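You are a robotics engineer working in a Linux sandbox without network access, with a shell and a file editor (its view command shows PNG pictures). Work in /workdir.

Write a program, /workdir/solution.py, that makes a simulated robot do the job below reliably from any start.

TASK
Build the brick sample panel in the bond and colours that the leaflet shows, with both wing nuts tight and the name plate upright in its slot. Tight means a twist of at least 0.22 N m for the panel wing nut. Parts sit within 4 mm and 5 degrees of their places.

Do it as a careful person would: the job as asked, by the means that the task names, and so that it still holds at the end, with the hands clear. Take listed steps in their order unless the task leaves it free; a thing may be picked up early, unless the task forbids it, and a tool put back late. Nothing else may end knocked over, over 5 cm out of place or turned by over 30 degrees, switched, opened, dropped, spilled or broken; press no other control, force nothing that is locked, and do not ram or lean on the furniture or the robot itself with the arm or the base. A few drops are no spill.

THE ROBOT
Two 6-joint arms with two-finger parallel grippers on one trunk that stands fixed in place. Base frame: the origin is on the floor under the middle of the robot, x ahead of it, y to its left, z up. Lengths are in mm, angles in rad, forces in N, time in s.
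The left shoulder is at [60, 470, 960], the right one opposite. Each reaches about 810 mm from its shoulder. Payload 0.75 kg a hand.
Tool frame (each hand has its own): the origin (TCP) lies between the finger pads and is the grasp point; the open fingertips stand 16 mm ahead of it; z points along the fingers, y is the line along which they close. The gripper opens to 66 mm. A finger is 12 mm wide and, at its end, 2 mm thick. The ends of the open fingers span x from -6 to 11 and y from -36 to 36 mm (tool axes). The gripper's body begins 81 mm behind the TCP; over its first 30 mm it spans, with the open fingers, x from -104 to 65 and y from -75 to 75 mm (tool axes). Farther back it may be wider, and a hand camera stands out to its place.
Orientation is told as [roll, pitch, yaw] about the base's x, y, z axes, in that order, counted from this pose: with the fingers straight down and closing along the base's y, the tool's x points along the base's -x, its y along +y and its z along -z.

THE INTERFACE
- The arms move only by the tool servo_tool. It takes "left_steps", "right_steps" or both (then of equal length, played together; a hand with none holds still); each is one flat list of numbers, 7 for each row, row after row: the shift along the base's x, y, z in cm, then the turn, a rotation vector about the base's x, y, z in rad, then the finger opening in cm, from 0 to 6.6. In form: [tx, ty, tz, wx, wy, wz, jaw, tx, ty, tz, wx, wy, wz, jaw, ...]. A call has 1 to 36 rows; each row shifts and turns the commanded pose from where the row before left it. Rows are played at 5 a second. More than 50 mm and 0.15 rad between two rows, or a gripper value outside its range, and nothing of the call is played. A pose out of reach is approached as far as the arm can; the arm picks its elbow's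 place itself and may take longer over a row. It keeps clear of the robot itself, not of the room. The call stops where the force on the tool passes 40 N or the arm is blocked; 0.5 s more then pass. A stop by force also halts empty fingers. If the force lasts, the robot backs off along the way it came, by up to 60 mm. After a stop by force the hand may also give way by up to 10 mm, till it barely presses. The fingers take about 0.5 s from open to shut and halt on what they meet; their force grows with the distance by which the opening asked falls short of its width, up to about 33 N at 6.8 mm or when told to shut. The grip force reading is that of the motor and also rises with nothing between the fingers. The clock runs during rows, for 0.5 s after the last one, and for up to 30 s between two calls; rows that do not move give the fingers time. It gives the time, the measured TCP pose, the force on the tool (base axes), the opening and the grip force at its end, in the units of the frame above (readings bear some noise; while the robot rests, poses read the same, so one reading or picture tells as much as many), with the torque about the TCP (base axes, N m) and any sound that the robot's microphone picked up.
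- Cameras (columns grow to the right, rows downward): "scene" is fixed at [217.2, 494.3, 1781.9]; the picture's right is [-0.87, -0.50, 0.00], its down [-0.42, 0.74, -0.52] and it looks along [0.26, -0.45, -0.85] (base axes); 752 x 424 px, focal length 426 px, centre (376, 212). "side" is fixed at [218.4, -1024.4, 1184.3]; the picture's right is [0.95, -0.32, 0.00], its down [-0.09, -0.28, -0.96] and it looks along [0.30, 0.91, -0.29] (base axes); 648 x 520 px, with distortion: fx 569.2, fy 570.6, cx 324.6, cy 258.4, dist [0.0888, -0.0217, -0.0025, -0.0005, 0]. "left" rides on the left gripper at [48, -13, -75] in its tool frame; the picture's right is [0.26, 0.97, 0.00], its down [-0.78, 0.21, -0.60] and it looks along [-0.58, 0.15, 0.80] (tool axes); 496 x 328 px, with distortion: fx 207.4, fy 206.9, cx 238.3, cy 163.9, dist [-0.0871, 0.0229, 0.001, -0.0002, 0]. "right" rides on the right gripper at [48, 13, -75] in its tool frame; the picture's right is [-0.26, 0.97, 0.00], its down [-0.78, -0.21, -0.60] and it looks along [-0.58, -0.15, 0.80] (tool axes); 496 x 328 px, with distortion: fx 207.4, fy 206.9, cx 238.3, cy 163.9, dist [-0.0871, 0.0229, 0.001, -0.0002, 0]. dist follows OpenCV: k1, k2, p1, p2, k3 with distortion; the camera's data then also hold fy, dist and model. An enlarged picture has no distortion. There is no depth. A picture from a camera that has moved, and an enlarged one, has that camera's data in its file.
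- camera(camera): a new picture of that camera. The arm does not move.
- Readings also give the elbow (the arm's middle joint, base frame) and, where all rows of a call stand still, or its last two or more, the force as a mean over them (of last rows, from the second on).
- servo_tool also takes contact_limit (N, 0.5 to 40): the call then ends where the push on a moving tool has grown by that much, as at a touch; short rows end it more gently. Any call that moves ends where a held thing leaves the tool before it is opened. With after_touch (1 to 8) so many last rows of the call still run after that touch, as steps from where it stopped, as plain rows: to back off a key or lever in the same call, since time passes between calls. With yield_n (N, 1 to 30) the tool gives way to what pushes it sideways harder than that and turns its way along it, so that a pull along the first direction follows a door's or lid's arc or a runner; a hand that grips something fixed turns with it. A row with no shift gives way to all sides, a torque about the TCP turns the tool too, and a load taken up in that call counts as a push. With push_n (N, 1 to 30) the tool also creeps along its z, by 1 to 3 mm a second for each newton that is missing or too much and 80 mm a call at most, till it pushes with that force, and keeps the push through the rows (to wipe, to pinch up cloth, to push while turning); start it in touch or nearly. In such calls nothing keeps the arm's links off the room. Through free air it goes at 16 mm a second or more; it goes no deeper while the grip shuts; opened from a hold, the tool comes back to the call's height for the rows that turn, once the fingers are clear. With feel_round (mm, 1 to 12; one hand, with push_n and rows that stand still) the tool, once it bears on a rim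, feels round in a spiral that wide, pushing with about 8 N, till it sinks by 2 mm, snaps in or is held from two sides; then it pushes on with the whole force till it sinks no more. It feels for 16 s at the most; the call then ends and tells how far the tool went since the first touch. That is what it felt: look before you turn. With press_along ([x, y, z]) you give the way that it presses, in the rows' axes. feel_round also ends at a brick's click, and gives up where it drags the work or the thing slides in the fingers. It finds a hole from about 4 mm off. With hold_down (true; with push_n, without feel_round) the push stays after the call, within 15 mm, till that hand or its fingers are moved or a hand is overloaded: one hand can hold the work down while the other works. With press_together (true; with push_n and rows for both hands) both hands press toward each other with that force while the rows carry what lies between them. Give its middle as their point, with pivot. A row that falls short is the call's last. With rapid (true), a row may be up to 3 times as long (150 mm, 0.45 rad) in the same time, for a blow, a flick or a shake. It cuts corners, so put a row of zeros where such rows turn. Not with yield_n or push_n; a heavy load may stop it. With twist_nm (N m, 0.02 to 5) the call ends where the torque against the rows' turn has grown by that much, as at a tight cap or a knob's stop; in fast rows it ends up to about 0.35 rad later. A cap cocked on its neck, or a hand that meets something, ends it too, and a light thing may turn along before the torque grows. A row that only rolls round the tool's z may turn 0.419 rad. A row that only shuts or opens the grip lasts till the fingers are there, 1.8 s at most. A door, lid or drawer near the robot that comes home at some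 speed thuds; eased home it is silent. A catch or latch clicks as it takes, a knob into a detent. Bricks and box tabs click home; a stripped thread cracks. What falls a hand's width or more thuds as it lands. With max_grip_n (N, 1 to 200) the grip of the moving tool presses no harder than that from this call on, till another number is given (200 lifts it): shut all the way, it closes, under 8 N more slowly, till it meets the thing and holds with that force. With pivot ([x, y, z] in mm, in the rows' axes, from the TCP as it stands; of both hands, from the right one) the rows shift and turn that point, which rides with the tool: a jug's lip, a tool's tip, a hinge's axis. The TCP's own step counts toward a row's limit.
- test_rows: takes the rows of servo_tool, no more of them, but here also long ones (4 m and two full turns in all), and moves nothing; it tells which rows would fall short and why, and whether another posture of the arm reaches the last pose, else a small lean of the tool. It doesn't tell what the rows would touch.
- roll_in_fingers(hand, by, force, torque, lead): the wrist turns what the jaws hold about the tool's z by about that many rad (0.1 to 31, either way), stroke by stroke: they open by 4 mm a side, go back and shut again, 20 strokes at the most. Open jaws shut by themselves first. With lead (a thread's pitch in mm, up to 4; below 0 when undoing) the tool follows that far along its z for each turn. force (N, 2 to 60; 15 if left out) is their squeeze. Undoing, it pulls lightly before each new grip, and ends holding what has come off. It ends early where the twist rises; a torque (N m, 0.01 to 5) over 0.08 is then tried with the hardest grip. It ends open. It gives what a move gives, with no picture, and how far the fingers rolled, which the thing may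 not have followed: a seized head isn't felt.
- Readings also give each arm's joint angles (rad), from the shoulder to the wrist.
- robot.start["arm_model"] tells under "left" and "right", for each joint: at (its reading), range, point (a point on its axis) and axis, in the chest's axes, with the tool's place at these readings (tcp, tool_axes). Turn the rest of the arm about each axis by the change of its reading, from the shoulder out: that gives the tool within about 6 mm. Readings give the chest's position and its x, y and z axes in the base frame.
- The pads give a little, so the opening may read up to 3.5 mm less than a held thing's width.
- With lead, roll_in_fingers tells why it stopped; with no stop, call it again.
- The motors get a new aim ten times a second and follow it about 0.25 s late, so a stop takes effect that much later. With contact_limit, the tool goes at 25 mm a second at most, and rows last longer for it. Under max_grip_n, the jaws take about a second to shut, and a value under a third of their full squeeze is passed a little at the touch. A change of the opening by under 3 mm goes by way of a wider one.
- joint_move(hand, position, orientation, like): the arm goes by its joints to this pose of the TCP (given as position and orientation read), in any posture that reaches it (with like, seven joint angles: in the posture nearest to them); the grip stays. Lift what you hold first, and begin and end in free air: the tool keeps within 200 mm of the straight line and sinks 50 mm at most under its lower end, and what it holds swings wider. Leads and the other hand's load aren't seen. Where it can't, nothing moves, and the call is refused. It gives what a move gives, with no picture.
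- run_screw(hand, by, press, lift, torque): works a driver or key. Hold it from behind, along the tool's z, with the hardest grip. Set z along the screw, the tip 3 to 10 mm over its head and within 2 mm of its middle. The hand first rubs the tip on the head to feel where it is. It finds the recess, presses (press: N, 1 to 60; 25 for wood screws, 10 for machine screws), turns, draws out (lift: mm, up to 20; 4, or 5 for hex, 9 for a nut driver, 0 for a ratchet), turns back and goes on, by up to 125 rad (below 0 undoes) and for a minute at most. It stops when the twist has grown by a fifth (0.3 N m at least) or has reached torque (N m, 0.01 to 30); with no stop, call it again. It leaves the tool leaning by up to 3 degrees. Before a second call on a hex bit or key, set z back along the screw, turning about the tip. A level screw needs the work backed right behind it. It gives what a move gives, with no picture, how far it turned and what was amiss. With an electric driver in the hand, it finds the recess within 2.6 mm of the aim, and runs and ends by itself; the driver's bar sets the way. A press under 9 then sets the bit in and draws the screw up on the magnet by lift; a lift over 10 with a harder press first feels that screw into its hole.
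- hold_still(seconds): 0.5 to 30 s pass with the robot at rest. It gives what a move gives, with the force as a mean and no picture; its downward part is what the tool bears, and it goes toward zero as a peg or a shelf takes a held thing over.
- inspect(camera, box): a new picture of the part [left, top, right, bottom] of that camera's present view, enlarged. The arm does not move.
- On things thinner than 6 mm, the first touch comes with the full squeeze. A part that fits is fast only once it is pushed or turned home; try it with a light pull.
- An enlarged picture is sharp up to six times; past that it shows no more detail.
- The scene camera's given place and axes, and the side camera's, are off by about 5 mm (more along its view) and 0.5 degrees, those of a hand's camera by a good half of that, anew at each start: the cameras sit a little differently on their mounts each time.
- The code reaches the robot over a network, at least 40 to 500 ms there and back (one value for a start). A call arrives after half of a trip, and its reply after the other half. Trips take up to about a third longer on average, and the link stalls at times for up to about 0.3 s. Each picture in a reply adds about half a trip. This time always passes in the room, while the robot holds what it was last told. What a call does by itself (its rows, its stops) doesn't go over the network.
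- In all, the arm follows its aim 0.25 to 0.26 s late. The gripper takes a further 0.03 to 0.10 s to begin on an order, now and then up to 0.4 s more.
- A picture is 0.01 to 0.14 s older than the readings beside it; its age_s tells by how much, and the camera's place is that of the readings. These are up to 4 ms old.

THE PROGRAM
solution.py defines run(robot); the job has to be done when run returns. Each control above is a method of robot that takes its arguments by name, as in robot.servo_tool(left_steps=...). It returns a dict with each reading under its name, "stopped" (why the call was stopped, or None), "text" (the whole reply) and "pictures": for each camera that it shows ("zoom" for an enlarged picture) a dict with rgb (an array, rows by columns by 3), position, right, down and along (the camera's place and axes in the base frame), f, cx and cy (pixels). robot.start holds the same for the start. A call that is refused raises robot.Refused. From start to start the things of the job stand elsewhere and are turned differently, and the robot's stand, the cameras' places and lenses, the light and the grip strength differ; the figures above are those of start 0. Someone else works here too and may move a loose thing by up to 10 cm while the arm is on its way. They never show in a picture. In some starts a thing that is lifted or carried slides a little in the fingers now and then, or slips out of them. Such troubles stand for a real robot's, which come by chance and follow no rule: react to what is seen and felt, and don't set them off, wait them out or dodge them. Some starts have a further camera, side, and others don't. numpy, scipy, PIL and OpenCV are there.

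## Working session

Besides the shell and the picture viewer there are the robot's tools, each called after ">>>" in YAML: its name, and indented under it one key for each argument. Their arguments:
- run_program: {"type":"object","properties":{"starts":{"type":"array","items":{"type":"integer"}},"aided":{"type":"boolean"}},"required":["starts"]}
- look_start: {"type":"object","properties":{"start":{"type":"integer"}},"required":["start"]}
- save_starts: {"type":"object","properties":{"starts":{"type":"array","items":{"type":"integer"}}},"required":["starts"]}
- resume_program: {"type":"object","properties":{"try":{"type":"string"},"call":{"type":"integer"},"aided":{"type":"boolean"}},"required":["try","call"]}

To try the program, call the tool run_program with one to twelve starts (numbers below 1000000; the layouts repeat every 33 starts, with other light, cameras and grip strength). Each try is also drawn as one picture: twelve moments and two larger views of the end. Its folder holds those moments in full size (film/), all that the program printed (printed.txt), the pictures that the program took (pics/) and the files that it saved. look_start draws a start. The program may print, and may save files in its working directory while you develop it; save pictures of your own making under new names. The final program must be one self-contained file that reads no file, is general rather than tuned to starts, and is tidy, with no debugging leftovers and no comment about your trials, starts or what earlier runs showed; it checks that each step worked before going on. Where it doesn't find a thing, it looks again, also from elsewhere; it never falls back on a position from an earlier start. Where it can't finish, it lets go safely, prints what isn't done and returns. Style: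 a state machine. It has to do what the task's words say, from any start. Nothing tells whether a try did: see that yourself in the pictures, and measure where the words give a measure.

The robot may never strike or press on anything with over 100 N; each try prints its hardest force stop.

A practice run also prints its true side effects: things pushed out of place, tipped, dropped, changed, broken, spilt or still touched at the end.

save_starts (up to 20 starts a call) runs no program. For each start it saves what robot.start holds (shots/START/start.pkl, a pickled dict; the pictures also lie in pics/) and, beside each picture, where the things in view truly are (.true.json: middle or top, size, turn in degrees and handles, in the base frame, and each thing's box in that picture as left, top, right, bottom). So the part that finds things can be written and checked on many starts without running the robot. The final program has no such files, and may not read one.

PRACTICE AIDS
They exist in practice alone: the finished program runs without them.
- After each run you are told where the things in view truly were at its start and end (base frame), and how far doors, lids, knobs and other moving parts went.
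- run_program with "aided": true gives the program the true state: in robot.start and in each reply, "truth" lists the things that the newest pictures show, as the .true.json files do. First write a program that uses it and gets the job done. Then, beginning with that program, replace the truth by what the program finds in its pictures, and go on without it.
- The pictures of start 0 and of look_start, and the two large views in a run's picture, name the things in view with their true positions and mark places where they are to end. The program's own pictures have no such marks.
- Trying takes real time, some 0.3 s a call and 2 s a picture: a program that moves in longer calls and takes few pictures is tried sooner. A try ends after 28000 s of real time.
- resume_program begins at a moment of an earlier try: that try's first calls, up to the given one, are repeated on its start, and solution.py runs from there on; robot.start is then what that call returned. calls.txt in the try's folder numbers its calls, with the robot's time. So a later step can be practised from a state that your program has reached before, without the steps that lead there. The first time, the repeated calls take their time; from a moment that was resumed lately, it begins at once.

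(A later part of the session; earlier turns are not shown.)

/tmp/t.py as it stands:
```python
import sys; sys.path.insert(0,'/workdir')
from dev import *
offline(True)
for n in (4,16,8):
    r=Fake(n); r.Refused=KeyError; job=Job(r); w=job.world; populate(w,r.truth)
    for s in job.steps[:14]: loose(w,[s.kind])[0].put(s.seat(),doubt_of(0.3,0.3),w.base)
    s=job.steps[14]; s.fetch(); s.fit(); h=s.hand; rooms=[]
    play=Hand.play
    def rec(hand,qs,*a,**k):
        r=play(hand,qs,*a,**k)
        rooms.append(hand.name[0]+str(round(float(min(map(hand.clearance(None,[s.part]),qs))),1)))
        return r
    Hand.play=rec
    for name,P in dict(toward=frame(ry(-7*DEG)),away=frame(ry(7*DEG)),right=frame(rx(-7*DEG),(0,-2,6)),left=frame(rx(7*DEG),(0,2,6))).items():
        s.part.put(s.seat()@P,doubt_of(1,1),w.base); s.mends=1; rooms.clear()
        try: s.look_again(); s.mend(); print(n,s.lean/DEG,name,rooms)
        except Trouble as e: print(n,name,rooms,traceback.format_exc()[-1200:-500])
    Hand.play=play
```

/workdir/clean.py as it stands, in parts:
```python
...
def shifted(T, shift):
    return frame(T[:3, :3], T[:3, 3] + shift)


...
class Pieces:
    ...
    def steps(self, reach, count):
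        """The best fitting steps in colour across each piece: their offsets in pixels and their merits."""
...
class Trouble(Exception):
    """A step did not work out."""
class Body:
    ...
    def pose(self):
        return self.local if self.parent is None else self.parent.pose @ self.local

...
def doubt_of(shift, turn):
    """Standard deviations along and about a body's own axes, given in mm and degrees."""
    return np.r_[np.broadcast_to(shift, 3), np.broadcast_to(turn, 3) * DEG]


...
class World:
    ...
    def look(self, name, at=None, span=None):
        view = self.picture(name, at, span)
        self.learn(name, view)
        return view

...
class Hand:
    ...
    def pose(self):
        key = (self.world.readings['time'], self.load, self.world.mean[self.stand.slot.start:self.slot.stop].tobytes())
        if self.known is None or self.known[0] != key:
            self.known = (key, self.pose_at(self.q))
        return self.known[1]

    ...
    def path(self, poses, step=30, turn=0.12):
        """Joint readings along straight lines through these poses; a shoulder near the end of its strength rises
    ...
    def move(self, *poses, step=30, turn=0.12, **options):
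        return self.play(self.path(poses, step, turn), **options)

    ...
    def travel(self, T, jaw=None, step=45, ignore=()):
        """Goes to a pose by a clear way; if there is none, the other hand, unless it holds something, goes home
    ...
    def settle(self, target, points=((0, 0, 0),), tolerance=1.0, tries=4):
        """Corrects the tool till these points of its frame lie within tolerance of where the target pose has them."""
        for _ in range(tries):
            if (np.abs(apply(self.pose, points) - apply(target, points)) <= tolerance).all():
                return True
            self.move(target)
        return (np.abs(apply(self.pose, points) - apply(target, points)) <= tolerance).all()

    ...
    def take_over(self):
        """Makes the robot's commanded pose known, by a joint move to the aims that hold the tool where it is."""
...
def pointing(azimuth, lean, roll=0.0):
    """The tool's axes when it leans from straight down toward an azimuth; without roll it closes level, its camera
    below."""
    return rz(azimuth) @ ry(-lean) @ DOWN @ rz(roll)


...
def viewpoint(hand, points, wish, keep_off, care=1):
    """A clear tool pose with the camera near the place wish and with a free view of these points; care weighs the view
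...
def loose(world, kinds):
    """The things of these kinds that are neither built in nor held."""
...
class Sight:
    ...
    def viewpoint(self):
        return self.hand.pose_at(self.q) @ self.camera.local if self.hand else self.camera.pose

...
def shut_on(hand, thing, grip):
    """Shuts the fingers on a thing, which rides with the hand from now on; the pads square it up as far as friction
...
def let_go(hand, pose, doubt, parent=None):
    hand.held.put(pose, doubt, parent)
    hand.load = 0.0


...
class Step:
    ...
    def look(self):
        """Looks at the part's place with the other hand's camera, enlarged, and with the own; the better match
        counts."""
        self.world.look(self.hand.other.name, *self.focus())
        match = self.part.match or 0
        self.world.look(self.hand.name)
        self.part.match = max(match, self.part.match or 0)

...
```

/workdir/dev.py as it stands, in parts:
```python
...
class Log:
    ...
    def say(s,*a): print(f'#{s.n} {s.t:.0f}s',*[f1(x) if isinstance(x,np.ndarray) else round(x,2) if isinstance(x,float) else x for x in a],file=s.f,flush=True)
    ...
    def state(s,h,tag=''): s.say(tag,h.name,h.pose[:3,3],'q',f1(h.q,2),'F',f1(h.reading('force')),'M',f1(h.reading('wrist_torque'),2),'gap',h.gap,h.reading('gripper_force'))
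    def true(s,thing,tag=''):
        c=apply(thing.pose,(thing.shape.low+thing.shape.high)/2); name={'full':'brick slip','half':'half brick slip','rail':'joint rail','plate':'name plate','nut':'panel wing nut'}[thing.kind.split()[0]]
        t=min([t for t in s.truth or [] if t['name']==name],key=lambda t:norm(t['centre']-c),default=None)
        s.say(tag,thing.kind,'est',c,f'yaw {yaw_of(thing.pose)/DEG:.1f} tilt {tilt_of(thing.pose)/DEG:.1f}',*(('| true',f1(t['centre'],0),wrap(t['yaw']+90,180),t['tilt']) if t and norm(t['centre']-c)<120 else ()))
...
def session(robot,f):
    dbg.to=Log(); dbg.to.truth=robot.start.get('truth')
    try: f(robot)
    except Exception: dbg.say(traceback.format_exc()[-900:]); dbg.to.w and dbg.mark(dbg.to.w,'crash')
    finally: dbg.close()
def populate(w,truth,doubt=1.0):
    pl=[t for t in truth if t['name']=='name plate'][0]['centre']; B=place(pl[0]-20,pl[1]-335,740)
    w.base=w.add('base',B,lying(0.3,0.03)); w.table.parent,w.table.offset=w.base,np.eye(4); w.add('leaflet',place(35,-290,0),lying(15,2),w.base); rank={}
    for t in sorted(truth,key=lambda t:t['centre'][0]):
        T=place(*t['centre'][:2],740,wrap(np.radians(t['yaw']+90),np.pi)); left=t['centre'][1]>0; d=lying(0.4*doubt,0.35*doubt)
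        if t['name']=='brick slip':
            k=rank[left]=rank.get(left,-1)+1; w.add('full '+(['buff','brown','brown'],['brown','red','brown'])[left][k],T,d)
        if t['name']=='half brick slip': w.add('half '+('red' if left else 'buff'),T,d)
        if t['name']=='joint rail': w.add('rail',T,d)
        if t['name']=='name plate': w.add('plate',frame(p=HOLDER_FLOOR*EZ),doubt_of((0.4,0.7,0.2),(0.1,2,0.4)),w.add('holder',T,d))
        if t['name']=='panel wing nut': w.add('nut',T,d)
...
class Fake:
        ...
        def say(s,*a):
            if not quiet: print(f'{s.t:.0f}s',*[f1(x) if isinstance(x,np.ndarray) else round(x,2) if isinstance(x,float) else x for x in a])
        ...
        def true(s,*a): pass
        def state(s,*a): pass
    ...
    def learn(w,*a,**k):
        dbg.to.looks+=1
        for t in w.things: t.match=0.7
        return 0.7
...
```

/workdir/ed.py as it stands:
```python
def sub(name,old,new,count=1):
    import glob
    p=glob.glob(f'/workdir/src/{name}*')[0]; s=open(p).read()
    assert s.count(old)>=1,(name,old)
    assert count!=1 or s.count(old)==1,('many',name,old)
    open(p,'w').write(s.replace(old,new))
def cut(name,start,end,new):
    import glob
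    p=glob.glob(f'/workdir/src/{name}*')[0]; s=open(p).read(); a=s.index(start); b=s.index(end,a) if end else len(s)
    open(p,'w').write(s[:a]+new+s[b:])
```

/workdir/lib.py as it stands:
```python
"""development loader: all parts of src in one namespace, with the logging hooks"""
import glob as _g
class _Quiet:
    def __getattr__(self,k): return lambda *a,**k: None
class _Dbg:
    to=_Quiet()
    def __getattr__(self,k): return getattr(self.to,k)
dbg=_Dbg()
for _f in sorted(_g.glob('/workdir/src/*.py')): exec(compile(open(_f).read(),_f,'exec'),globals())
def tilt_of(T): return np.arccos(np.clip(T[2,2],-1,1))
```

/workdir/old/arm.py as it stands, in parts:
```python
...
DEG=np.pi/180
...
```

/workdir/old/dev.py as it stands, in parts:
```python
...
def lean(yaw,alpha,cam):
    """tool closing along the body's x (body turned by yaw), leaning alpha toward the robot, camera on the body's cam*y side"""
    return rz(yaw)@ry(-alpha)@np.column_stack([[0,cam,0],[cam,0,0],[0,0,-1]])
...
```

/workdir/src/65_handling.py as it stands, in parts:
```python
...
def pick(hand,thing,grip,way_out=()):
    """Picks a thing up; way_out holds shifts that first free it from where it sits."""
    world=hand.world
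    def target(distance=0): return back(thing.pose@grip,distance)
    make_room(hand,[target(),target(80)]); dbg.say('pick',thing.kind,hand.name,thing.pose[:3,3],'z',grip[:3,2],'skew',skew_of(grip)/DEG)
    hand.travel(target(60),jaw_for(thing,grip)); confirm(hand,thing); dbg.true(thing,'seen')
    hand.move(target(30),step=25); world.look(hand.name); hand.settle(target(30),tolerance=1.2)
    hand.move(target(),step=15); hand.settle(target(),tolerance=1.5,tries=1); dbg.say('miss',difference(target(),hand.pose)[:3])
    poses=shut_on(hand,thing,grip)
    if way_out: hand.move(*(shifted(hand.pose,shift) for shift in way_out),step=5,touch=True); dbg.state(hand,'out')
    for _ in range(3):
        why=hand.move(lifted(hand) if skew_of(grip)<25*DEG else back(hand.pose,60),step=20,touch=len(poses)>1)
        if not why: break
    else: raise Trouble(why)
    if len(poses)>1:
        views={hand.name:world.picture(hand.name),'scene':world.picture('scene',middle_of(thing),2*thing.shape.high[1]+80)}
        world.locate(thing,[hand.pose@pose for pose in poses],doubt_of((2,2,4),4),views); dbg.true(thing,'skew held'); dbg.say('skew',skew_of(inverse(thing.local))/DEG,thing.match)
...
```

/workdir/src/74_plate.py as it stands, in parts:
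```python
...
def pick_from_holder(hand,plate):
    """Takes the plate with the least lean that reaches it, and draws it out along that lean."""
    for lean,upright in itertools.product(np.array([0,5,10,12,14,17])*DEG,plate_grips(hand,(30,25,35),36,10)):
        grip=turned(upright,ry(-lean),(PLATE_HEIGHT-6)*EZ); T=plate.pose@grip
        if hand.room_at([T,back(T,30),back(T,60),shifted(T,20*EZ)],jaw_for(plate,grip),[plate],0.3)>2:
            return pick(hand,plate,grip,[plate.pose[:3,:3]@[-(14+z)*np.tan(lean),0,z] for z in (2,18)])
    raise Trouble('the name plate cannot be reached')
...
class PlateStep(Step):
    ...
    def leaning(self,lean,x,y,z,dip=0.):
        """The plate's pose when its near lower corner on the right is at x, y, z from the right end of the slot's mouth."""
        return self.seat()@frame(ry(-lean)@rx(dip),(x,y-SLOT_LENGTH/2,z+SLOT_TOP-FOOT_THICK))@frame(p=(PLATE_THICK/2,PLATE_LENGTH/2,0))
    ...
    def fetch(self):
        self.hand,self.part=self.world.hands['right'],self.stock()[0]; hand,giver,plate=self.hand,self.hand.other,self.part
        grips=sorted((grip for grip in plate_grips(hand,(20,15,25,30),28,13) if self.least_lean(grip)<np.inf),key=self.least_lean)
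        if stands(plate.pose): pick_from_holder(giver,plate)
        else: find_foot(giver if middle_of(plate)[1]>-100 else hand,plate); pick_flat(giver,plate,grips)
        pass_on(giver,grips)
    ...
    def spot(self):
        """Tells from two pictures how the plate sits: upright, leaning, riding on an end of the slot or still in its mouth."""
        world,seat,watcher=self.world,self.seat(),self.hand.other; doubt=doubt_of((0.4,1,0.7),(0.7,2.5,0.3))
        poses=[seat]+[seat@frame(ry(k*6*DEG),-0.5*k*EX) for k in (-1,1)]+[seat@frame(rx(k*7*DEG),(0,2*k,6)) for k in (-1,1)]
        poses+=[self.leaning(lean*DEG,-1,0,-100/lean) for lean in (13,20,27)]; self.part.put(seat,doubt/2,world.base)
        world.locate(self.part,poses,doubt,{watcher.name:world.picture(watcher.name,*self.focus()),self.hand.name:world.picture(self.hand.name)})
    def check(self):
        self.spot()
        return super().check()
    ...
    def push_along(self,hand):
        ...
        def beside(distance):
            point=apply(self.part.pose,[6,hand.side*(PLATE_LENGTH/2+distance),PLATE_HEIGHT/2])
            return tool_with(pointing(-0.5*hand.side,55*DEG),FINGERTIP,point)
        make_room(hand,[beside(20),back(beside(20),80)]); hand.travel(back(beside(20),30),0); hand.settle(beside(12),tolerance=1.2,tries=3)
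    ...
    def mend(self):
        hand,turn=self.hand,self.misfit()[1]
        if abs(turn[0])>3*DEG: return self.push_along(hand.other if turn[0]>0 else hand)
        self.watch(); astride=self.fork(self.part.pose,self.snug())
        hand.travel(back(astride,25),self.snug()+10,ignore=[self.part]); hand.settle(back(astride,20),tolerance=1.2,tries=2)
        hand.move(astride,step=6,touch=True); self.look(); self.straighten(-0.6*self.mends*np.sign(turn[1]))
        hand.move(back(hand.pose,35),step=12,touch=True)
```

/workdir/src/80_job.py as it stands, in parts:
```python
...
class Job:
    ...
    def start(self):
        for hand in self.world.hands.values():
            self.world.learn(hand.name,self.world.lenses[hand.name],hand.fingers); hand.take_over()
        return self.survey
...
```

```bash
cd /workdir; python3 - <<'E'
from ed import *
sub('74',"""        poses+=[self.leaning(lean*DEG,-1,0,-100/lean) for lean in (13,20,27)]; self.part.put""","        self.part.put")
sub('74',"upright, leaning, riding on an end of the slot or still in its mouth","upright, leaning or riding on an end of the slot")
sub('74',"pointing(-0.5*hand.side,55*DEG)","pointing(-0.55*hand.side,62*DEG)")
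sub('74',"[plate.pose[:3,:3]@[-(14+z)*np.tan(lean),0,z] for z in (2,18)]","[[1,0,6],[-15*np.tan(lean),0,18]]")
sub('74',"and draws it out along that lean.","and draws it out upright, so that it does not wedge.")
sub('74',"(30,25,35),36,10)","(30,25,35),36,12)")
sub('65',"""    poses=shut_on(hand,thing,grip)
    if way_out: hand.move(*(shifted(hand.pose,shift) for shift in way_out),step=5,touch=True); dbg.state(hand,'out')
""","""    was,parent=thing.pose,thing.parent; poses=shut_on(hand,thing,grip)
    if way_out and hand.move(*(shifted(hand.pose,shift) for shift in way_out),step=4,touch=True):
        let_go(hand,was,doubt_of(0.5,(0.3,4,0.4)),parent)
        raise Trouble(f'the {thing.kind} sticks')
    if way_out: dbg.state(hand,'out')
""")
sub('62',"doubt_of((0.4,0.7,0.2),(0.1,2,0.4))","doubt_of((0.4,0.7,0.2),(0.1,1,0.4))")
E
sed -i 's/(0.1,2,0.4)/(0.1,1,0.4)/' dev.py
python3 /tmp/t.py | cut -c1-150
cat > solution.py <<'E'
import sys; sys.path.insert(0,'/workdir')
from dev import *
def run(robot): session(robot,test)
def test(robot):
    job=Job(robot); w=job.world; populate(w,robot.start['truth']); L,R=w.hands['left'],w.hands['right']
    for h in w.hands.values(): w.learn(h.name,w.lenses[h.name],h.fingers)
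    for n in w.lenses: w.learn(n,w.lenses[n])
    for h in w.hands.values(): h.take_over()
    for name,x,y in LOOKOUTS[-1:]+LOOKOUTS[:3]:
        h=w.hands[name]; h.travel(viewpoint(h,[[x,y,770]],[min(x-110,420),0.9*y,1150],[]),0); w.look(name)
    s=job.steps[14]; own=s.least_lean; s.least_lean=lambda g:max(own(g),28*DEG)
    def loop():
        s.mends=0
        while not s.check() and s.mends<3: s.mends+=1; dbg.say('MEND'); s.mend()
        dbg.true(s.part,'RESULT')
    s.fetch(); up=s.stand_up
    def wrong():
        R.move(s.at(0,0,6,0),step=4,touch=True); R.settle(s.at(0,-2.5,5,0),tolerance=0.7); R.move(s.at(0,-2.5,-1,-2*DEG),s.at(-3,-2.5,-3,-2*DEG),step=3,touch=True); s.look(); dbg.true(s.part,'wrong'); up()
    if int(loose(w,['rail'])[0].pose[0,3]+0.5)!=398: s.stand_up=wrong
    s.fit(); loop()
E
```

```text
4 28.0 toward ['l44.1', 'l40.7', 'r25.9', 'r23.6', 'r14.5', 'r9.4', 'r14.7']
4 28.0 away ['l47.0', 'l40.7', 'r16.9', 'r14.6', 'r5.5', 'r10.6', 'r15.9']
4 right ['l47.0'] Traceback (most recent call last):
  File "/tmp/t.py", line 16, in <module>
    try: s.look_again(); s.mend(); print(n,s.lean/DEG,name,rooms)
                         ~~~~~~^^
  File "/workdir/src/74_plate.py", line 106, in mend
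    if abs(turn[0])>3*DEG: return self.push_along(hand.other if turn[0]>0 else hand)
                                  ~~~~~~~~~~~~~~~^^^^^^^^^^^^^^^^^^^^^^^^^^^^^^^^^^^
  File "/workdir/src/74_plate.py", line 102, i
4 28.0 left ['l65.2', 'l34.5', 'l19.5', 'l17.3', 'l22.4']
16 28.0 toward ['l65.1', 'l40.7', 'r24.4', 'r22.2', 'r13.4', 'r8.3', 'r13.5']
16 28.0 away ['l46.9', 'l40.7', 'r15.4', 'r13.2', 'r4.4', 'r9.5', 'r14.7']
16 right ['l46.9'] Traceback (most recent call last):
  File "/tmp/t.py", line 16, in <module>
    try: s.look_again(); s.mend(); print(n,s.lean/DEG,name,rooms)
                         ~~~~~~^^
  File "/workdir/src/74_plate.py", line 106, in mend
    if abs(turn[0])>3*DEG: return self.push_along(hand.other if turn[0]>0 else hand)
                                  ~~~~~~~~~~~~~~~^^^^^^^^^^^^^^^^^^^^^^^^^^^^^^^^^^^
  File "/workdir/src/74_plate.py", line 102, i
16 28.0 left ['l70.8', 'l34.5', 'l19.5', 'l17.3', 'l25.6']
8 28.0 toward ['l27.0', 'l27.0', 'r24.4', 'r22.2', 'r13.4', 'r8.3', 'r13.5']
8 28.0 away ['l27.4', 'l27.4', 'r15.4', 'r13.2', 'r4.4', 'r9.5', 'r14.7']
8 28.0 right ['l26.7', 'l26.2', 'r26.0', 'r19.5', 'r17.3', 'r25.6']
8 28.0 left ['l74.0', 'l34.5', 'l19.5', 'l17.3', 'l25.6']
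```

>>> run_program:
  starts: [132,100,103,116]
  aided: true

```text
start 132: the program ran to its end; ended at 108 s after 73 calls; force stops 0; side effects: none; picture: runs/063_start132/film.png
truly, at the start (base frame, mm): brick slip middle [410.0, 321.0, 768.0], turned -96.0 degrees; brick slip middle [454.0, -444.0, 768.0], turned -91.0 degrees; joint rail middle [402.0, -55.0, 746.0], turned -94.0 degrees; half brick slip middle [565.0, 264.0, 768.0], turned -80.0 degrees; brick slip middle [391.0, -412.0, 768.0], turned -91.0 degrees; half brick slip middle [745.0, 181.0, 768.0], turned -124.0 degrees; joint rail middle [460.0, -60.0, 746.0], turned -90.0 degrees; brick slip middle [509.0, 304.0, 768.0], turned -94.0 degrees; brick slip middle [508.0, -458.0, 768.0], turned -85.0 degrees; joint rail middle [508.0, -60.0, 746.0], turned -90.0 degrees; half brick slip middle [566.0, -327.0, 768.0], turned -87.0 degrees; brick slip middle [461.0, 323.0, 768.0], turned -93.0 degrees; half brick slip middle [626.0, -386.0, 768.0], turned -85.0 degrees; joint rail middle [568.0, -29.0, 746.0], turned -91.0 degrees; name plate middle [690.0, 275.0, 768.0], turned -90.0 degrees; panel wing nut middle [590.0, -514.0, 751.0], turned -119.0 degrees
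truly, at the end (base frame, mm): brick slip middle [410.0, 321.0, 768.0], turned -96.0 degrees; brick slip middle [454.0, -444.0, 768.0], turned -91.0 degrees; joint rail middle [402.0, -55.0, 746.0], turned -94.0 degrees; half brick slip middle [565.0, 264.0, 768.0], turned -80.0 degrees; brick slip middle [391.0, -412.0, 768.0], turned -91.0 degrees; half brick slip middle [745.0, 181.0, 768.0], turned -124.0 degrees; joint rail middle [460.0, -60.0, 746.0], turned -90.0 degrees; brick slip middle [509.0, 304.0, 768.0], turned -94.0 degrees; brick slip middle [508.0, -458.0, 768.0], turned -85.0 degrees; joint rail middle [508.0, -60.0, 746.0], turned -90.0 degrees; half brick slip middle [566.0, -327.0, 768.0], turned -87.0 degrees; brick slip middle [461.0, 323.0, 768.0], turned -93.0 degrees; half brick slip middle [626.0, -386.0, 768.0], turned -85.0 degrees; joint rail middle [568.0, -29.0, 746.0], turned -91.0 degrees; name plate middle [620.0, -61.0, 774.0], turned -90.0 degrees; panel wing nut middle [590.0, -514.0, 751.0], turned -119.0 degrees

start 100: the program ran to its end; ended at 101 s after 98 calls; force stops 0; side effects: none; picture: runs/063_start100/film.png
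truly, at the start (base frame, mm): brick slip middle [394.0, 313.0, 768.0], turned -88.0 degrees; brick slip middle [469.0, -415.0, 768.0], turned -84.0 degrees; joint rail middle [386.0, -41.0, 746.0], turned -88.0 degrees; half brick slip middle [584.0, 260.0, 768.0], turned -79.0 degrees; brick slip middle [399.0, -427.0, 768.0], turned -78.0 degrees; half brick slip middle [657.0, 253.0, 768.0], turned -97.0 degrees; joint rail middle [448.0, -20.0, 746.0], turned -88.0 degrees; brick slip middle [524.0, 291.0, 768.0], turned -90.0 degrees; brick slip middle [527.0, -464.0, 768.0], turned -88.0 degrees; joint rail middle [513.0, -68.0, 746.0], turned -93.0 degrees; half brick slip middle [580.0, -348.0, 768.0], turned -96.0 degrees; brick slip middle [480.0, 347.0, 768.0], turned -89.0 degrees; half brick slip middle [645.0, -385.0, 768.0], turned -97.0 degrees; joint rail middle [583.0, -47.0, 746.0], turned -90.0 degrees; name plate middle [690.0, 275.0, 768.0], turned -90.0 degrees; panel wing nut middle [644.0, -506.0, 751.0], turned -119.0 degrees
truly, at the end (base frame, mm): brick slip middle [394.0, 313.0, 768.0], turned -88.0 degrees; brick slip middle [469.0, -415.0, 768.0], turned -84.0 degrees; joint rail middle [386.0, -41.0, 746.0], turned -88.0 degrees; half brick slip middle [584.0, 260.0, 768.0], turned -79.0 degrees; brick slip middle [399.0, -427.0, 768.0], turned -78.0 degrees; half brick slip middle [657.0, 253.0, 768.0], turned -97.0 degrees; joint rail middle [448.0, -20.0, 746.0], turned -88.0 degrees; brick slip middle [524.0, 291.0, 768.0], turned -90.0 degrees; brick slip middle [527.0, -464.0, 768.0], turned -88.0 degrees; joint rail middle [513.0, -68.0, 746.0], turned -93.0 degrees; half brick slip middle [580.0, -348.0, 768.0],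 turned -96.0 degrees; brick slip middle [480.0, 347.0, 768.0], turned -89.0 degrees; half brick slip middle [645.0, -385.0, 768.0], turned -97.0 degrees; joint rail middle [583.0, -47.0, 746.0], turned -90.0 degrees; name plate middle [622.0, -60.0, 768.0], turned -90.0 degrees; panel wing nut middle [644.0, -506.0, 751.0], turned -119.0 degrees

start 103: the program ran to its end; ended at 90 s after 91 calls; force stops 0; side effects: none; picture: runs/063_start103/film.png
truly, at the start (base frame, mm): brick slip middle [420.0, 295.0, 768.0], turned -89.0 degrees; brick slip middle [467.0, -445.0, 768.0], turned -96.0 degrees; joint rail middle [398.0, -52.0, 746.0], turned -89.0 degrees; half brick slip middle [591.0, 249.0, 768.0], turned -86.0 degrees; brick slip middle [397.0, -408.0, 768.0], turned -89.0 degrees; half brick slip middle [754.0, 235.0, 768.0], turned -68.0 degrees; joint rail middle [454.0, -89.0, 746.0], turned -91.0 degrees; brick slip middle [508.0, 342.0, 768.0], turned -90.0 degrees; brick slip middle [520.0, -415.0, 768.0], turned -90.0 degrees; joint rail middle [516.0, -40.0, 746.0], turned -92.0 degrees; half brick slip middle [581.0, -385.0, 768.0], turned -92.0 degrees; brick slip middle [467.0, 327.0, 768.0], turned -90.0 degrees; half brick slip middle [650.0, -396.0, 768.0], turned -103.0 degrees; joint rail middle [588.0, -92.0, 746.0], turned -91.0 degrees; name plate middle [690.0, 275.0, 768.0], turned -90.0 degrees; panel wing nut middle [654.0, -494.0, 751.0], turned -116.0 degrees
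truly, at the end (base frame, mm): brick slip middle [420.0, 295.0, 768.0], turned -89.0 degrees; brick slip middle [467.0, -445.0, 768.0], turned -96.0 degrees; joint rail middle [398.0, -52.0, 746.0], turned -89.0 degrees; half brick slip middle [591.0, 249.0, 768.0], turned -86.0 degrees; brick slip middle [397.0, -408.0, 768.0], turned -89.0 degrees; half brick slip middle [754.0, 235.0, 768.0], turned -68.0 degrees; joint rail middle [454.0, -89.0, 746.0], turned -91.0 degrees; brick slip middle [508.0, 342.0, 768.0], turned -90.0 degrees; brick slip middle [520.0, -415.0, 768.0], turned -90.0 degrees; joint rail middle [516.0, -40.0, 746.0], turned -92.0 degrees; half brick slip middle [581.0, -385.0, 768.0], turned -92.0 degrees; brick slip middle [467.0, 327.0, 768.0], turned -90.0 degrees; half brick slip middle [650.0, -396.0, 768.0], turned -103.0 degrees; joint rail middle [588.0, -92.0, 746.0], turned -91.0 degrees; name plate middle [622.0, -61.0, 768.0], turned -90.0 degrees; panel wing nut middle [654.0, -494.0, 751.0], turned -116.0 degrees

start 116: the program ran to its end; ended at 72 s after 70 calls; force stops 0; side effects: none; picture: runs/063_start116/film.png
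truly, at the start (base frame, mm): brick slip middle [400.0, 305.0, 768.0], turned -81.0 degrees; brick slip middle [460.0, -411.0, 768.0], turned -93.0 degrees; joint rail middle [398.0, -75.0, 746.0], turned -93.0 degrees; half brick slip middle [586.0, 243.0, 768.0], turned -90.0 degrees; brick slip middle [414.0, -418.0, 768.0], turned -90.0 degrees; half brick slip middle [759.0, 215.0, 768.0], turned -125.0 degrees; joint rail middle [460.0, -60.0, 746.0], turned -90.0 degrees; brick slip middle [525.0, 335.0, 768.0], turned -86.0 degrees; brick slip middle [518.0, -404.0, 768.0], turned -84.0 degrees; joint rail middle [513.0, -62.0, 746.0], turned -90.0 degrees; half brick slip middle [581.0, -358.0, 768.0], turned -97.0 degrees; brick slip middle [453.0, 324.0, 768.0], turned -90.0 degrees; half brick slip middle [647.0, -394.0, 768.0], turned -76.0 degrees; joint rail middle [585.0, -51.0, 746.0], turned -91.0 degrees; name plate middle [690.0, 275.0, 768.0], turned -90.0 degrees; panel wing nut middle [628.0, -522.0, 751.0], turned -67.0 degrees
truly, at the end (base frame, mm): brick slip middle [400.0, 305.0, 768.0], turned -81.0 degrees; brick slip middle [460.0, -411.0, 768.0], turned -93.0 degrees; joint rail middle [398.0, -75.0, 746.0], turned -93.0 degrees; half brick slip middle [586.0, 243.0, 768.0], turned -90.0 degrees; brick slip middle [414.0, -418.0, 768.0], turned -90.0 degrees; half brick slip middle [759.0, 215.0, 768.0], turned -125.0 degrees; joint rail middle [460.0, -60.0, 746.0], turned -90.0 degrees; brick slip middle [525.0, 335.0, 768.0], turned -86.0 degrees; brick slip middle [518.0, -404.0, 768.0], turned -84.0 degrees; joint rail middle [513.0, -62.0, 746.0], turned -90.0 degrees; half brick slip middle [581.0, -358.0, 768.0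], turned -97.0 degrees; brick slip middle [453.0, 324.0, 768.0], turned -90.0 degrees; half brick slip middle [647.0, -394.0, 768.0], turned -76.0 degrees; joint rail middle [585.0, -51.0, 746.0], turned -91.0 degrees; name plate middle [623.0, -60.0, 768.0], turned -90.0 degrees; panel wing nut middle [628.0, -522.0, 751.0], turned -67.0 degrees
```

```bash
cd /workdir; cat src/74_plate.py; cat /tmp/t.py
```

```text
# The name plate. The panel leaves no room for an upright hand, so the plate goes into the mouth of its slot
# leaning and with one corner first; the near finger then stands it up, and it drops in.
PLATE_DIP,FORK,FORK_DEPTH=4*DEG,14.,9.
def plate_grips(hand,tilts,along,depth):
    return [top_grip(PLATE_HEIGHT,depth,-hand.side*tilt*DEG,-hand.side*camera_side,along*hand.side) for tilt in tilts for camera_side in (1,-1)]
def pick_from_holder(hand,plate):
    """Takes the plate with the least lean that reaches it, and draws it out upright, so that it does not wedge."""
    for lean,upright in itertools.product(np.array([0,5,10,12,14,17])*DEG,plate_grips(hand,(30,25,35),36,12)):
        grip=turned(upright,ry(-lean),(PLATE_HEIGHT-6)*EZ); T=plate.pose@grip
        if hand.room_at([T,back(T,30),back(T,60),shifted(T,20*EZ)],jaw_for(plate,grip),[plate],0.3)>2:
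            return pick(hand,plate,grip,[[1,0,6],[-15*np.tan(lean),0,18]])
    raise Trouble('the name plate cannot be reached')
def find_foot(hand,plate):
    """Makes sure which long edge of a fallen plate is its foot: the one beside the blank strip."""
    middle=middle_of(plate); watch(hand,apply(plate.pose,plate.shape.corners),middle+[-110,0,200],[]); view=hand.world.look(hand.name,middle,150)
    def brightness(height):
        strip=list(itertools.product([-PLATE_THICK/2],range(-36,37),range(height-2,height+3)))
        return view.sample(view.project(hand.camera.pose,apply(plate.pose,strip))).mean()
    dbg.say('foot',brightness(9),brightness(37))
    if brightness(9)<brightness(37):
        pose=plate.pose@frame(rx(np.pi),PLATE_HEIGHT*EZ); plate.put(pose,lying(1.5,1,pose))

class PlateStep(Step):
    """The hand on the holder's side passes the plate to the other one, which reaches the slot better."""
    def __init__(self,world):
        super().__init__(world,'plate','the name plate'); self.lean=self.grip=None
    def seat(self): return self.world.base.pose@place(SLOT_X,0,FOOT_THICK)
    def leaning(self,lean,x,y,z,dip=0.):
        """The plate's pose when its near lower corner on the right is at x, y, z from the right end of the slot's mouth."""
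        return self.seat()@frame(ry(-lean)@rx(dip),(x,y-SLOT_LENGTH/2,z+SLOT_TOP-FOOT_THICK))@frame(p=(PLATE_THICK/2,PLATE_LENGTH/2,0))
    def at(self,x,y,z,dip): return self.leaning(self.lean,x,y,z,dip)@inverse(self.part.local)
    def corners(self):
        """The x, y and z of both near lower corners, in the same measure."""
        ends=[[-PLATE_THICK/2,y,0] for y in (-PLATE_LENGTH/2,PLATE_LENGTH/2)]
        return (apply(inverse(self.seat())@self.part.pose,ends)-[0,-SLOT_LENGTH/2,SLOT_TOP-FOOT_THICK]).T
    def least_lean(self,grip):
        for lean in np.arange(14,37,2)*DEG:
            poses=[self.leaning(lean,*at)@grip for at in ((2,6,25,PLATE_DIP),(2,6,-4,PLATE_DIP),(-4,-2,-6),(FORK/2-3+34*np.sin(lean),1,-5))]
            if self.hand.room_at(poses,FORK+4,[self.part])>3: return lean
        return np.inf
    def fetch(self):
        self.hand,self.part=self.world.hands['right'],self.stock()[0]; hand,giver,plate=self.hand,self.hand.other,self.part
        grips=sorted((grip for grip in plate_grips(hand,(20,15,25,30),28,13) if self.least_lean(grip)<np.inf),key=self.least_lean)
        if stands(plate.pose): pick_from_holder(giver,plate)
        else: find_foot(giver if middle_of(plate)[1]>-100 else hand,plate); pick_flat(giver,plate,grips)
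        pass_on(giver,grips)
    def focus(self): return apply(self.seat(),[0,0,30]),170
    def watch(self):
        middle=apply(self.seat(),[0,0,25]); points=middle+[[0,y,z] for y in (-50,0,50) for z in (0,40)]
        watch(self.hand.other,points,middle+[-130,130,110],room_needed(self.hand,[self.leaning(self.lean,2,6,z)@self.grip for z in (0,60,120)]))
    def fit(self):
        hand=self.hand; self.grip=inverse(self.part.local); self.lean=self.least_lean(self.grip); dbg.say('lean',self.lean/DEG)
        if self.lean==np.inf: raise Trouble('the name plate cannot be set in with this grip')
        self.watch(); hand.travel(self.at(2,6,25,PLATE_DIP))
        for depth,enough in ((7,2),(8,1.5),(9,0.5),(9,-0.3)):
            self.part.loosen(pad_doubt(inverse(self.part.local),2,1.5)); self.look(); dbg.true(self.part,'hover')
            hand.settle(self.at(2,6,6,PLATE_DIP),tolerance=1,tries=3); self.look(); self.land(depth); x,_,z=self.corners()
            if z.max()<-enough and x.min()>-5: return self.stand_up()
            hand.move(self.at(0,3,15,PLATE_DIP),step=6,touch=True)
        raise Trouble('the name plate does not go into its slot')
    def land(self,depth):
        """Draws the low corner into the slot and against its end, and then lets the other corner down."""
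        hand=self.hand
        hand.move(self.at(2,6,3-depth,PLATE_DIP),self.at(-4,6,-depth,PLATE_DIP),step=3,touch=True); dbg.say('corner',self.corners()); dbg.state(hand)
        hand.move(self.at(-4,-3,-depth,PLATE_DIP),step=3,touch=True); dbg.say('slid',self.corners()); dbg.state(hand)
        hand.move(self.at(-4,-2,-depth,-0.5*DEG),step=3,turn=0.02,touch=True); dbg.say('level',self.corners()); dbg.state(hand)
        self.part.loosen(pad_doubt(inverse(self.part.local),1,1.5)); self.look(); dbg.say('seen',self.corners()); dbg.true(self.part)
    def fork(self,pose,jaw):
        """The tool's pose astride the plate in this pose, such that at this opening the tip of the near pad touches it."""
        corner=np.array([TIP_X0 if self.grip[2,0]>0 else TIP_X1,0,TIP_Z]); R=(self.leaning(self.lean,0,0,0)@self.grip)[:3,:3]
        return tool_with(R,corner-np.sign(self.grip[0,1])*jaw/2*EY,apply(pose,[-PLATE_THICK/2,apply(self.grip,corner)[1],PLATE_HEIGHT-FORK_DEPTH]))
    def snug(self):
        """The opening at which the leaning fingers touch both faces of the upright plate."""
        return PLATE_THICK*np.cos(self.lean)+FORK_DEPTH*np.sin(self.lean)
    def stand_up(self):
        hand=self.hand; self.grip=inverse(self.part.local); here=hand.pose; ahead=shifted(here,3*here[:3,1]*np.sign(here[0,1]))
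        let_go(hand,self.seat(),doubt_of((0.5,1,2),(1.5,5,0.5)),self.world.base)
        hand.trace([here,ahead,ahead],[5,FORK,FORK]); hand.move(self.fork(self.seat(),FORK),step=3,touch=True)
        self.spot(); dbg.true(self.part,'dropped')
        if self.misfit()[0][2]<2.5: self.straighten(0)
        hand.move(back(hand.pose,35),step=12,touch=True)
    def straighten(self,beyond):
        """The slot has play, so the fingers close in on the plate from both sides, with its top this far beyond its place."""
        hand,snug=self.hand,self.snug(); target=self.fork(self.seat()@place(beyond,0,0),snug)
        hand.settle(target,[FINGERTIP],0.6); dbg.say('miss',apply(hand.pose,FINGERTIP)-apply(target,FINGERTIP))
        hand.grip(snug+0.5); dbg.snap(self.world,hand.other.name,*self.focus()); dbg.true(self.part,'between'); hand.grip(snug+10)
    def spot(self):
        """Tells from two pictures how the plate sits: upright, leaning or riding on an end of the slot."""
        world,seat,watcher=self.world,self.seat(),self.hand.other; doubt=doubt_of((0.4,1,0.7),(0.7,2.5,0.3))
        poses=[seat]+[seat@frame(ry(k*6*DEG),-0.5*k*EX) for k in (-1,1)]+[seat@frame(rx(k*7*DEG),(0,2*k,6)) for k in (-1,1)]
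        self.part.put(seat,doubt/2,world.base)
        world.locate(self.part,poses,doubt,{watcher.name:world.picture(watcher.name,*self.focus()),self.hand.name:world.picture(self.hand.name)})
    def check(self):
        self.spot()
        return super().check()
    def sits(self,shift,turn): return norm(shift)<3.5 and norm(turn)<1.8*DEG
    def push_along(self,hand):
        """The back of a finger pushes the plate off that end of the slot which is on its hand's side."""
        def beside(distance):
            point=apply(self.part.pose,[6,hand.side*(PLATE_LENGTH/2+distance),PLATE_HEIGHT/2])
            return tool_with(pointing(-0.55*hand.side,62*DEG),FINGERTIP,point)
        make_room(hand,[beside(20),back(beside(20),80)]); hand.travel(back(beside(20),30),0); hand.settle(beside(12),tolerance=1.2,tries=3)
        hand.move(beside(-6),beside(12),step=3,touch=True); hand.move(back(beside(20),50),step=15)
    def mend(self):
        hand,turn=self.hand,self.misfit()[1]
        if abs(turn[0])>3*DEG: return self.push_along(hand.other if turn[0]>0 else hand)
        self.watch(); astride=self.fork(self.part.pose,self.snug())
        hand.travel(back(astride,25),self.snug()+10,ignore=[self.part]); hand.settle(back(astride,20),tolerance=1.2,tries=2)
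        hand.move(astride,step=6,touch=True); self.look(); self.straighten(-0.6*self.mends*np.sign(turn[1]))
        hand.move(back(hand.pose,35),step=12,touch=True)
import sys; sys.path.insert(0,'/workdir')
from dev import *
offline(True)
for n in (4,16,8):
    r=Fake(n); r.Refused=KeyError; job=Job(r); w=job.world; populate(w,r.truth)
    for s in job.steps[:14]: loose(w,[s.kind])[0].put(s.seat(),doubt_of(0.3,0.3),w.base)
    s=job.steps[14]; s.fetch(); s.fit(); h=s.hand; rooms=[]
    play=Hand.play
    def rec(hand,qs,*a,**k):
        r=play(hand,qs,*a,**k)
        rooms.append(hand.name[0]+str(round(float(min(map(hand.clearance(None,[s.part]),qs))),1)))
        return r
    Hand.play=rec
    for name,P in dict(toward=frame(ry(-7*DEG)),away=frame(ry(7*DEG)),right=frame(rx(-7*DEG),(0,-2,6)),left=frame(rx(7*DEG),(0,2,6))).items():
        s.part.put(s.seat()@P,doubt_of(1,1),w.base); s.mends=1; rooms.clear()
        try: s.look_again(); s.mend(); print(n,s.lean/DEG,name,rooms)
        except Trouble as e: print(n,name,rooms,traceback.format_exc()[-1200:-500])
    Hand.play=play
```

```bash
cd /workdir; grep "plate est\|MEND\| rel \| out " runs/063_*/log.txt | cut -c1-220; cat runs/063_start132/printed.txt | tail -20
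```

```text
runs/063_start100/log.txt:#12 16s seen plate est [687.5 275.2 767.9] yaw -0.0 tilt 1.0 | true [690 275 768] 0.0 0
runs/063_start100/log.txt:#20 26s out left [682.0 323.7 790.2] q [0.04 1.14 0.68 0.67 1.15 1.40] F [36.7 -4.2 -11.9] M [0.25 -0.08 -0.06] gap 3.0 25.7
runs/063_start100/log.txt:#27 33s shown plate est [441.2 -4.2 875.0] yaw 0.5 tilt 14.7 | true [441 -6 874] 0.0 15
runs/063_start100/log.txt:#40 45s taken plate est [441.4 -2.9 876.7] yaw 0.5 tilt 15.1 | true [441 -5 876] 0.0 15
runs/063_start100/log.txt:#44 52s hover plate est [613.3 -58.1 803.4] yaw 1.0 tilt 28.5 | true [613 -58 803] 1.0 28
runs/063_start100/log.txt:#54 62s  plate est [611.3 -61.3 775.4] yaw -0.0 tilt 28.7 | true [612 -62 775] 0.0 29
runs/063_start100/log.txt:#62 70s wrong plate est [610.9 -60.8 777.4] yaw -0.6 tilt 28.6 | true [611 -61 777] 0.0 29
runs/063_start100/log.txt:#66 74s dropped plate est [621.9 -60.2 768.2] yaw 0.3 tilt 0.7 | true [622 -60 768] 0.0 0
runs/063_start100/log.txt:#72 80s between plate est [621.9 -60.2 768.2] yaw 0.3 tilt 0.7 | true [622 -60 768] 0.0 1
runs/063_start100/log.txt:#78 83s fitted plate est [620.2 -60.7 768.1] yaw 0.3 tilt 2.8 | true [621 -60 768] 0.0 4
runs/063_start100/log.txt:#78 83s rel [-1.3 -0.9 0.2] [-0.0 -2.7 0.4] 0.68
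runs/063_start100/log.txt:#81 87s rel again [-3.5 -0.7 -0.8] [-0.2 4.0 0.5] 0.53
runs/063_start100/log.txt:#81 87s MEND
runs/063_start100/log.txt:#92 97s between plate est [618.0 -60.5 766.9] yaw 0.4 tilt 3.7 | true [622 -60 768] 0.0 1
runs/063_start100/log.txt:#98 100s fitted plate est [622.0 -60.5 767.3] yaw 0.2 tilt 1.3 | true [622 -60 768] 0.0 0
runs/063_start100/log.txt:#98 100s rel [0.5 -0.7 -0.3] [-0.7 1.1 0.2] 0.6
runs/063_start100/log.txt:#98 100s RESULT plate est [622.0 -60.5 767.3] yaw 0.2 tilt 1.3 | true [622 -60 768] 0.0 0
runs/063_start103/log.txt:#12 16s seen plate est [687.1 275.5 767.9] yaw 0.1 tilt 1.0 | true [690 275 768] 0.0 0
runs/063_start103/log.txt:#20 24s out left [684.7 324.3 815.7] q [0.10 1.08 0.72 0.50 1.12 1.42] F [11.1 -1.9 -2.5] M [0.07 -0.07 0.04] gap 2.7 32.8
runs/063_start103/log.txt:#27 33s shown plate est [445.3 1.0 871.4] yaw 0.4 tilt 16.3 | true [444 0 877] 0.0 15
runs/063_start103/log.txt:#41 44s taken plate est [445.7 0.6 873.0] yaw 0.3 tilt 17.0 | true [444 1 879] 0.0 16
runs/063_start103/log.txt:#45 51s hover plate est [612.6 -57.0 812.3] yaw 1.6 tilt 27.7 | true [612 -57 814] 1.0 28
runs/063_start103/log.txt:#55 60s  plate est [611.2 -60.9 775.2] yaw 0.3 tilt 28.4 | true [611 -61 776] 0.0 29
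runs/063_start103/log.txt:#59 64s dropped plate est [621.7 -60.6 767.9] yaw 0.2 tilt 0.9 | true [622 -61 768] 0.0 0
runs/063_start103/log.txt:#65 69s between plate est [621.7 -60.6 767.9] yaw 0.2 tilt 0.9 | true [624 -61 768] 0.0 7
runs/063_start103/log.txt:#71 72s fitted plate est [623.5 -61.0 768.0] yaw 0.1 tilt 6.4 | true [624 -61 768] 0.0 7
runs/063_start103/log.txt:#71 72s rel [2.1 -1.1 0.1] [-0.1 6.5 0.1] 0.56
runs/063_start103/log.txt:#74 76s rel again [0.9 -1.3 -1.7] [0.0 12.6 0.3] 0.83
runs/063_start103/log.txt:#74 76s MEND
runs/063_start103/log.txt:#85 87s between plate est [621.4 -61.0 766.2] yaw -0.1 tilt 14.6 | true [622 -61 768] 0.0 0
runs/063_start103/log.txt:#91 89s fitted plate est [621.7 -61.2 767.2] yaw 0.3 tilt 0.9 | true [622 -61 768] 0.0 0
runs/063_start103/log.txt:#91 89s rel [0.4 -1.3 -0.5] [0.4 0.9 0.2] 0.59
runs/063_start103/log.txt:#91 89s RESULT plate est [621.7 -61.2 767.2] yaw 0.3 tilt 0.9 | true [622 -61 768] 0.0 0
runs/063_start116/log.txt:#12 15s seen plate est [686.6 286.8 767.9] yaw 0.5 tilt 0.5 | true [690 275 768] 0.0 0
runs/063_start116/log.txt:#22 26s out left [680.8 327.3 811.3] q [0.08 1.08 0.71 0.53 1.14 -1.61] F [11.6 -1.0 -2.5] M [-0.01 0.08 -0.01] gap 2.8 25.9
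runs/063_start116/log.txt:#29 34s shown plate est [443.0 -8.3 870.7] yaw -0.1 tilt 15.3 | true [444 -8 870] -1.0 15
runs/063_start116/log.txt:#42 45s taken plate est [443.9 -7.0 872.9] yaw -0.2 tilt 15.3 | true [445 -7 871] 0.0 15
runs/063_start116/log.txt:#46 52s hover plate est [612.6 -55.5 803.3] yaw 1.9 tilt 28.4 | true [614 -55 802] 2.0 28
runs/063_start116/log.txt:#56 61s  plate est [611.2 -61.3 775.2] yaw -0.2 tilt 28.5 | true [612 -61 775] 0.0 28
runs/063_start116/log.txt:#60 65s dropped plate est [621.4 -60.5 768.2] yaw 0.0 tilt 0.3 | true [622 -60 768] 0.0 0
runs/063_start116/log.txt:#64 68s between plate est [621.4 -60.5 768.2] yaw 0.0 tilt 0.3 | true [622 -60 768] 0.0 1
runs/063_start116/log.txt:#70 70s fitted plate est [622.0 -60.3 768.0] yaw 0.0 tilt 0.7 | true [623 -60 768] 0.0 0
runs/063_start116/log.txt:#70 70s rel [0.4 -0.2 -0.1] [-0.1 0.8 0.1] 0.58
runs/063_start116/log.txt:#70 70s RESULT plate est [622.0 -60.3 768.0] yaw 0.0 tilt 0.7 | true [623 -60 768] 0.0 0
runs/063_start132/log.txt:#12 20s seen plate est [687.5 276.1 768.0] yaw -0.1 tilt 0.5 | true [690 275 768] 0.0 0
runs/063_start132/log.txt:#19 31s out left [681.0 322.7 804.4] q [0.12 1.10 0.68 0.40 1.15 1.58] F [12.6 -0.7 -1.8] M [0.07 0.09 -0.02] gap 2.8 33.0
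runs/063_start132/log.txt:#26 41s shown plate est [443.5 2.7 872.0] yaw 0.4 tilt 15.1 | true [443 1 873] 0.0 15
runs/063_start132/log.txt:#39 58s taken plate est [442.4 4.0 872.1] yaw 0.1 tilt 15.3 | true [442 1 873] 0.0 15
runs/063_start132/log.txt:#43 66s hover plate est [615.2 -65.4 807.9] yaw 0.8 tilt 28.1 | true [615 -63 809] 1.0 28
runs/063_start132/log.txt:#53 80s  plate est [610.9 -61.3 776.3] yaw -0.2 tilt 29.0 | true [611 -61 776] 0.0 29
runs/063_start132/log.txt:#61 91s wrong plate est [613.6 -62.2 778.5] yaw -0.9 tilt 28.4 | true [614 -63 778] -1.0 28
runs/063_start132/log.txt:#65 96s dropped plate est [621.6 -60.0 774.2] yaw 0.1 tilt 7.0 | true [623 -61 774] 0.0 7
runs/063_start132/log.txt:#70 99s fitted plate est [619.1 -60.4 774.1] yaw 0.2 tilt 8.8 | true [620 -61 774] 0.0 10
runs/063_start132/log.txt:#70 99s rel [-2.4 -0.7 6.0] [-6.7 -5.6 0.5] 0.54
runs/063_start132/log.txt:#73 106s rel again [-2.2 -1.6 4.1] [-6.3 -4.6 0.5] 0.57
runs/063_start132/log.txt:#73 106s MEND
runs/063_start132/log.txt:#73 106s  and s.mends<3: s.mends+=1; dbg.say('MEND'); s.mend()
```

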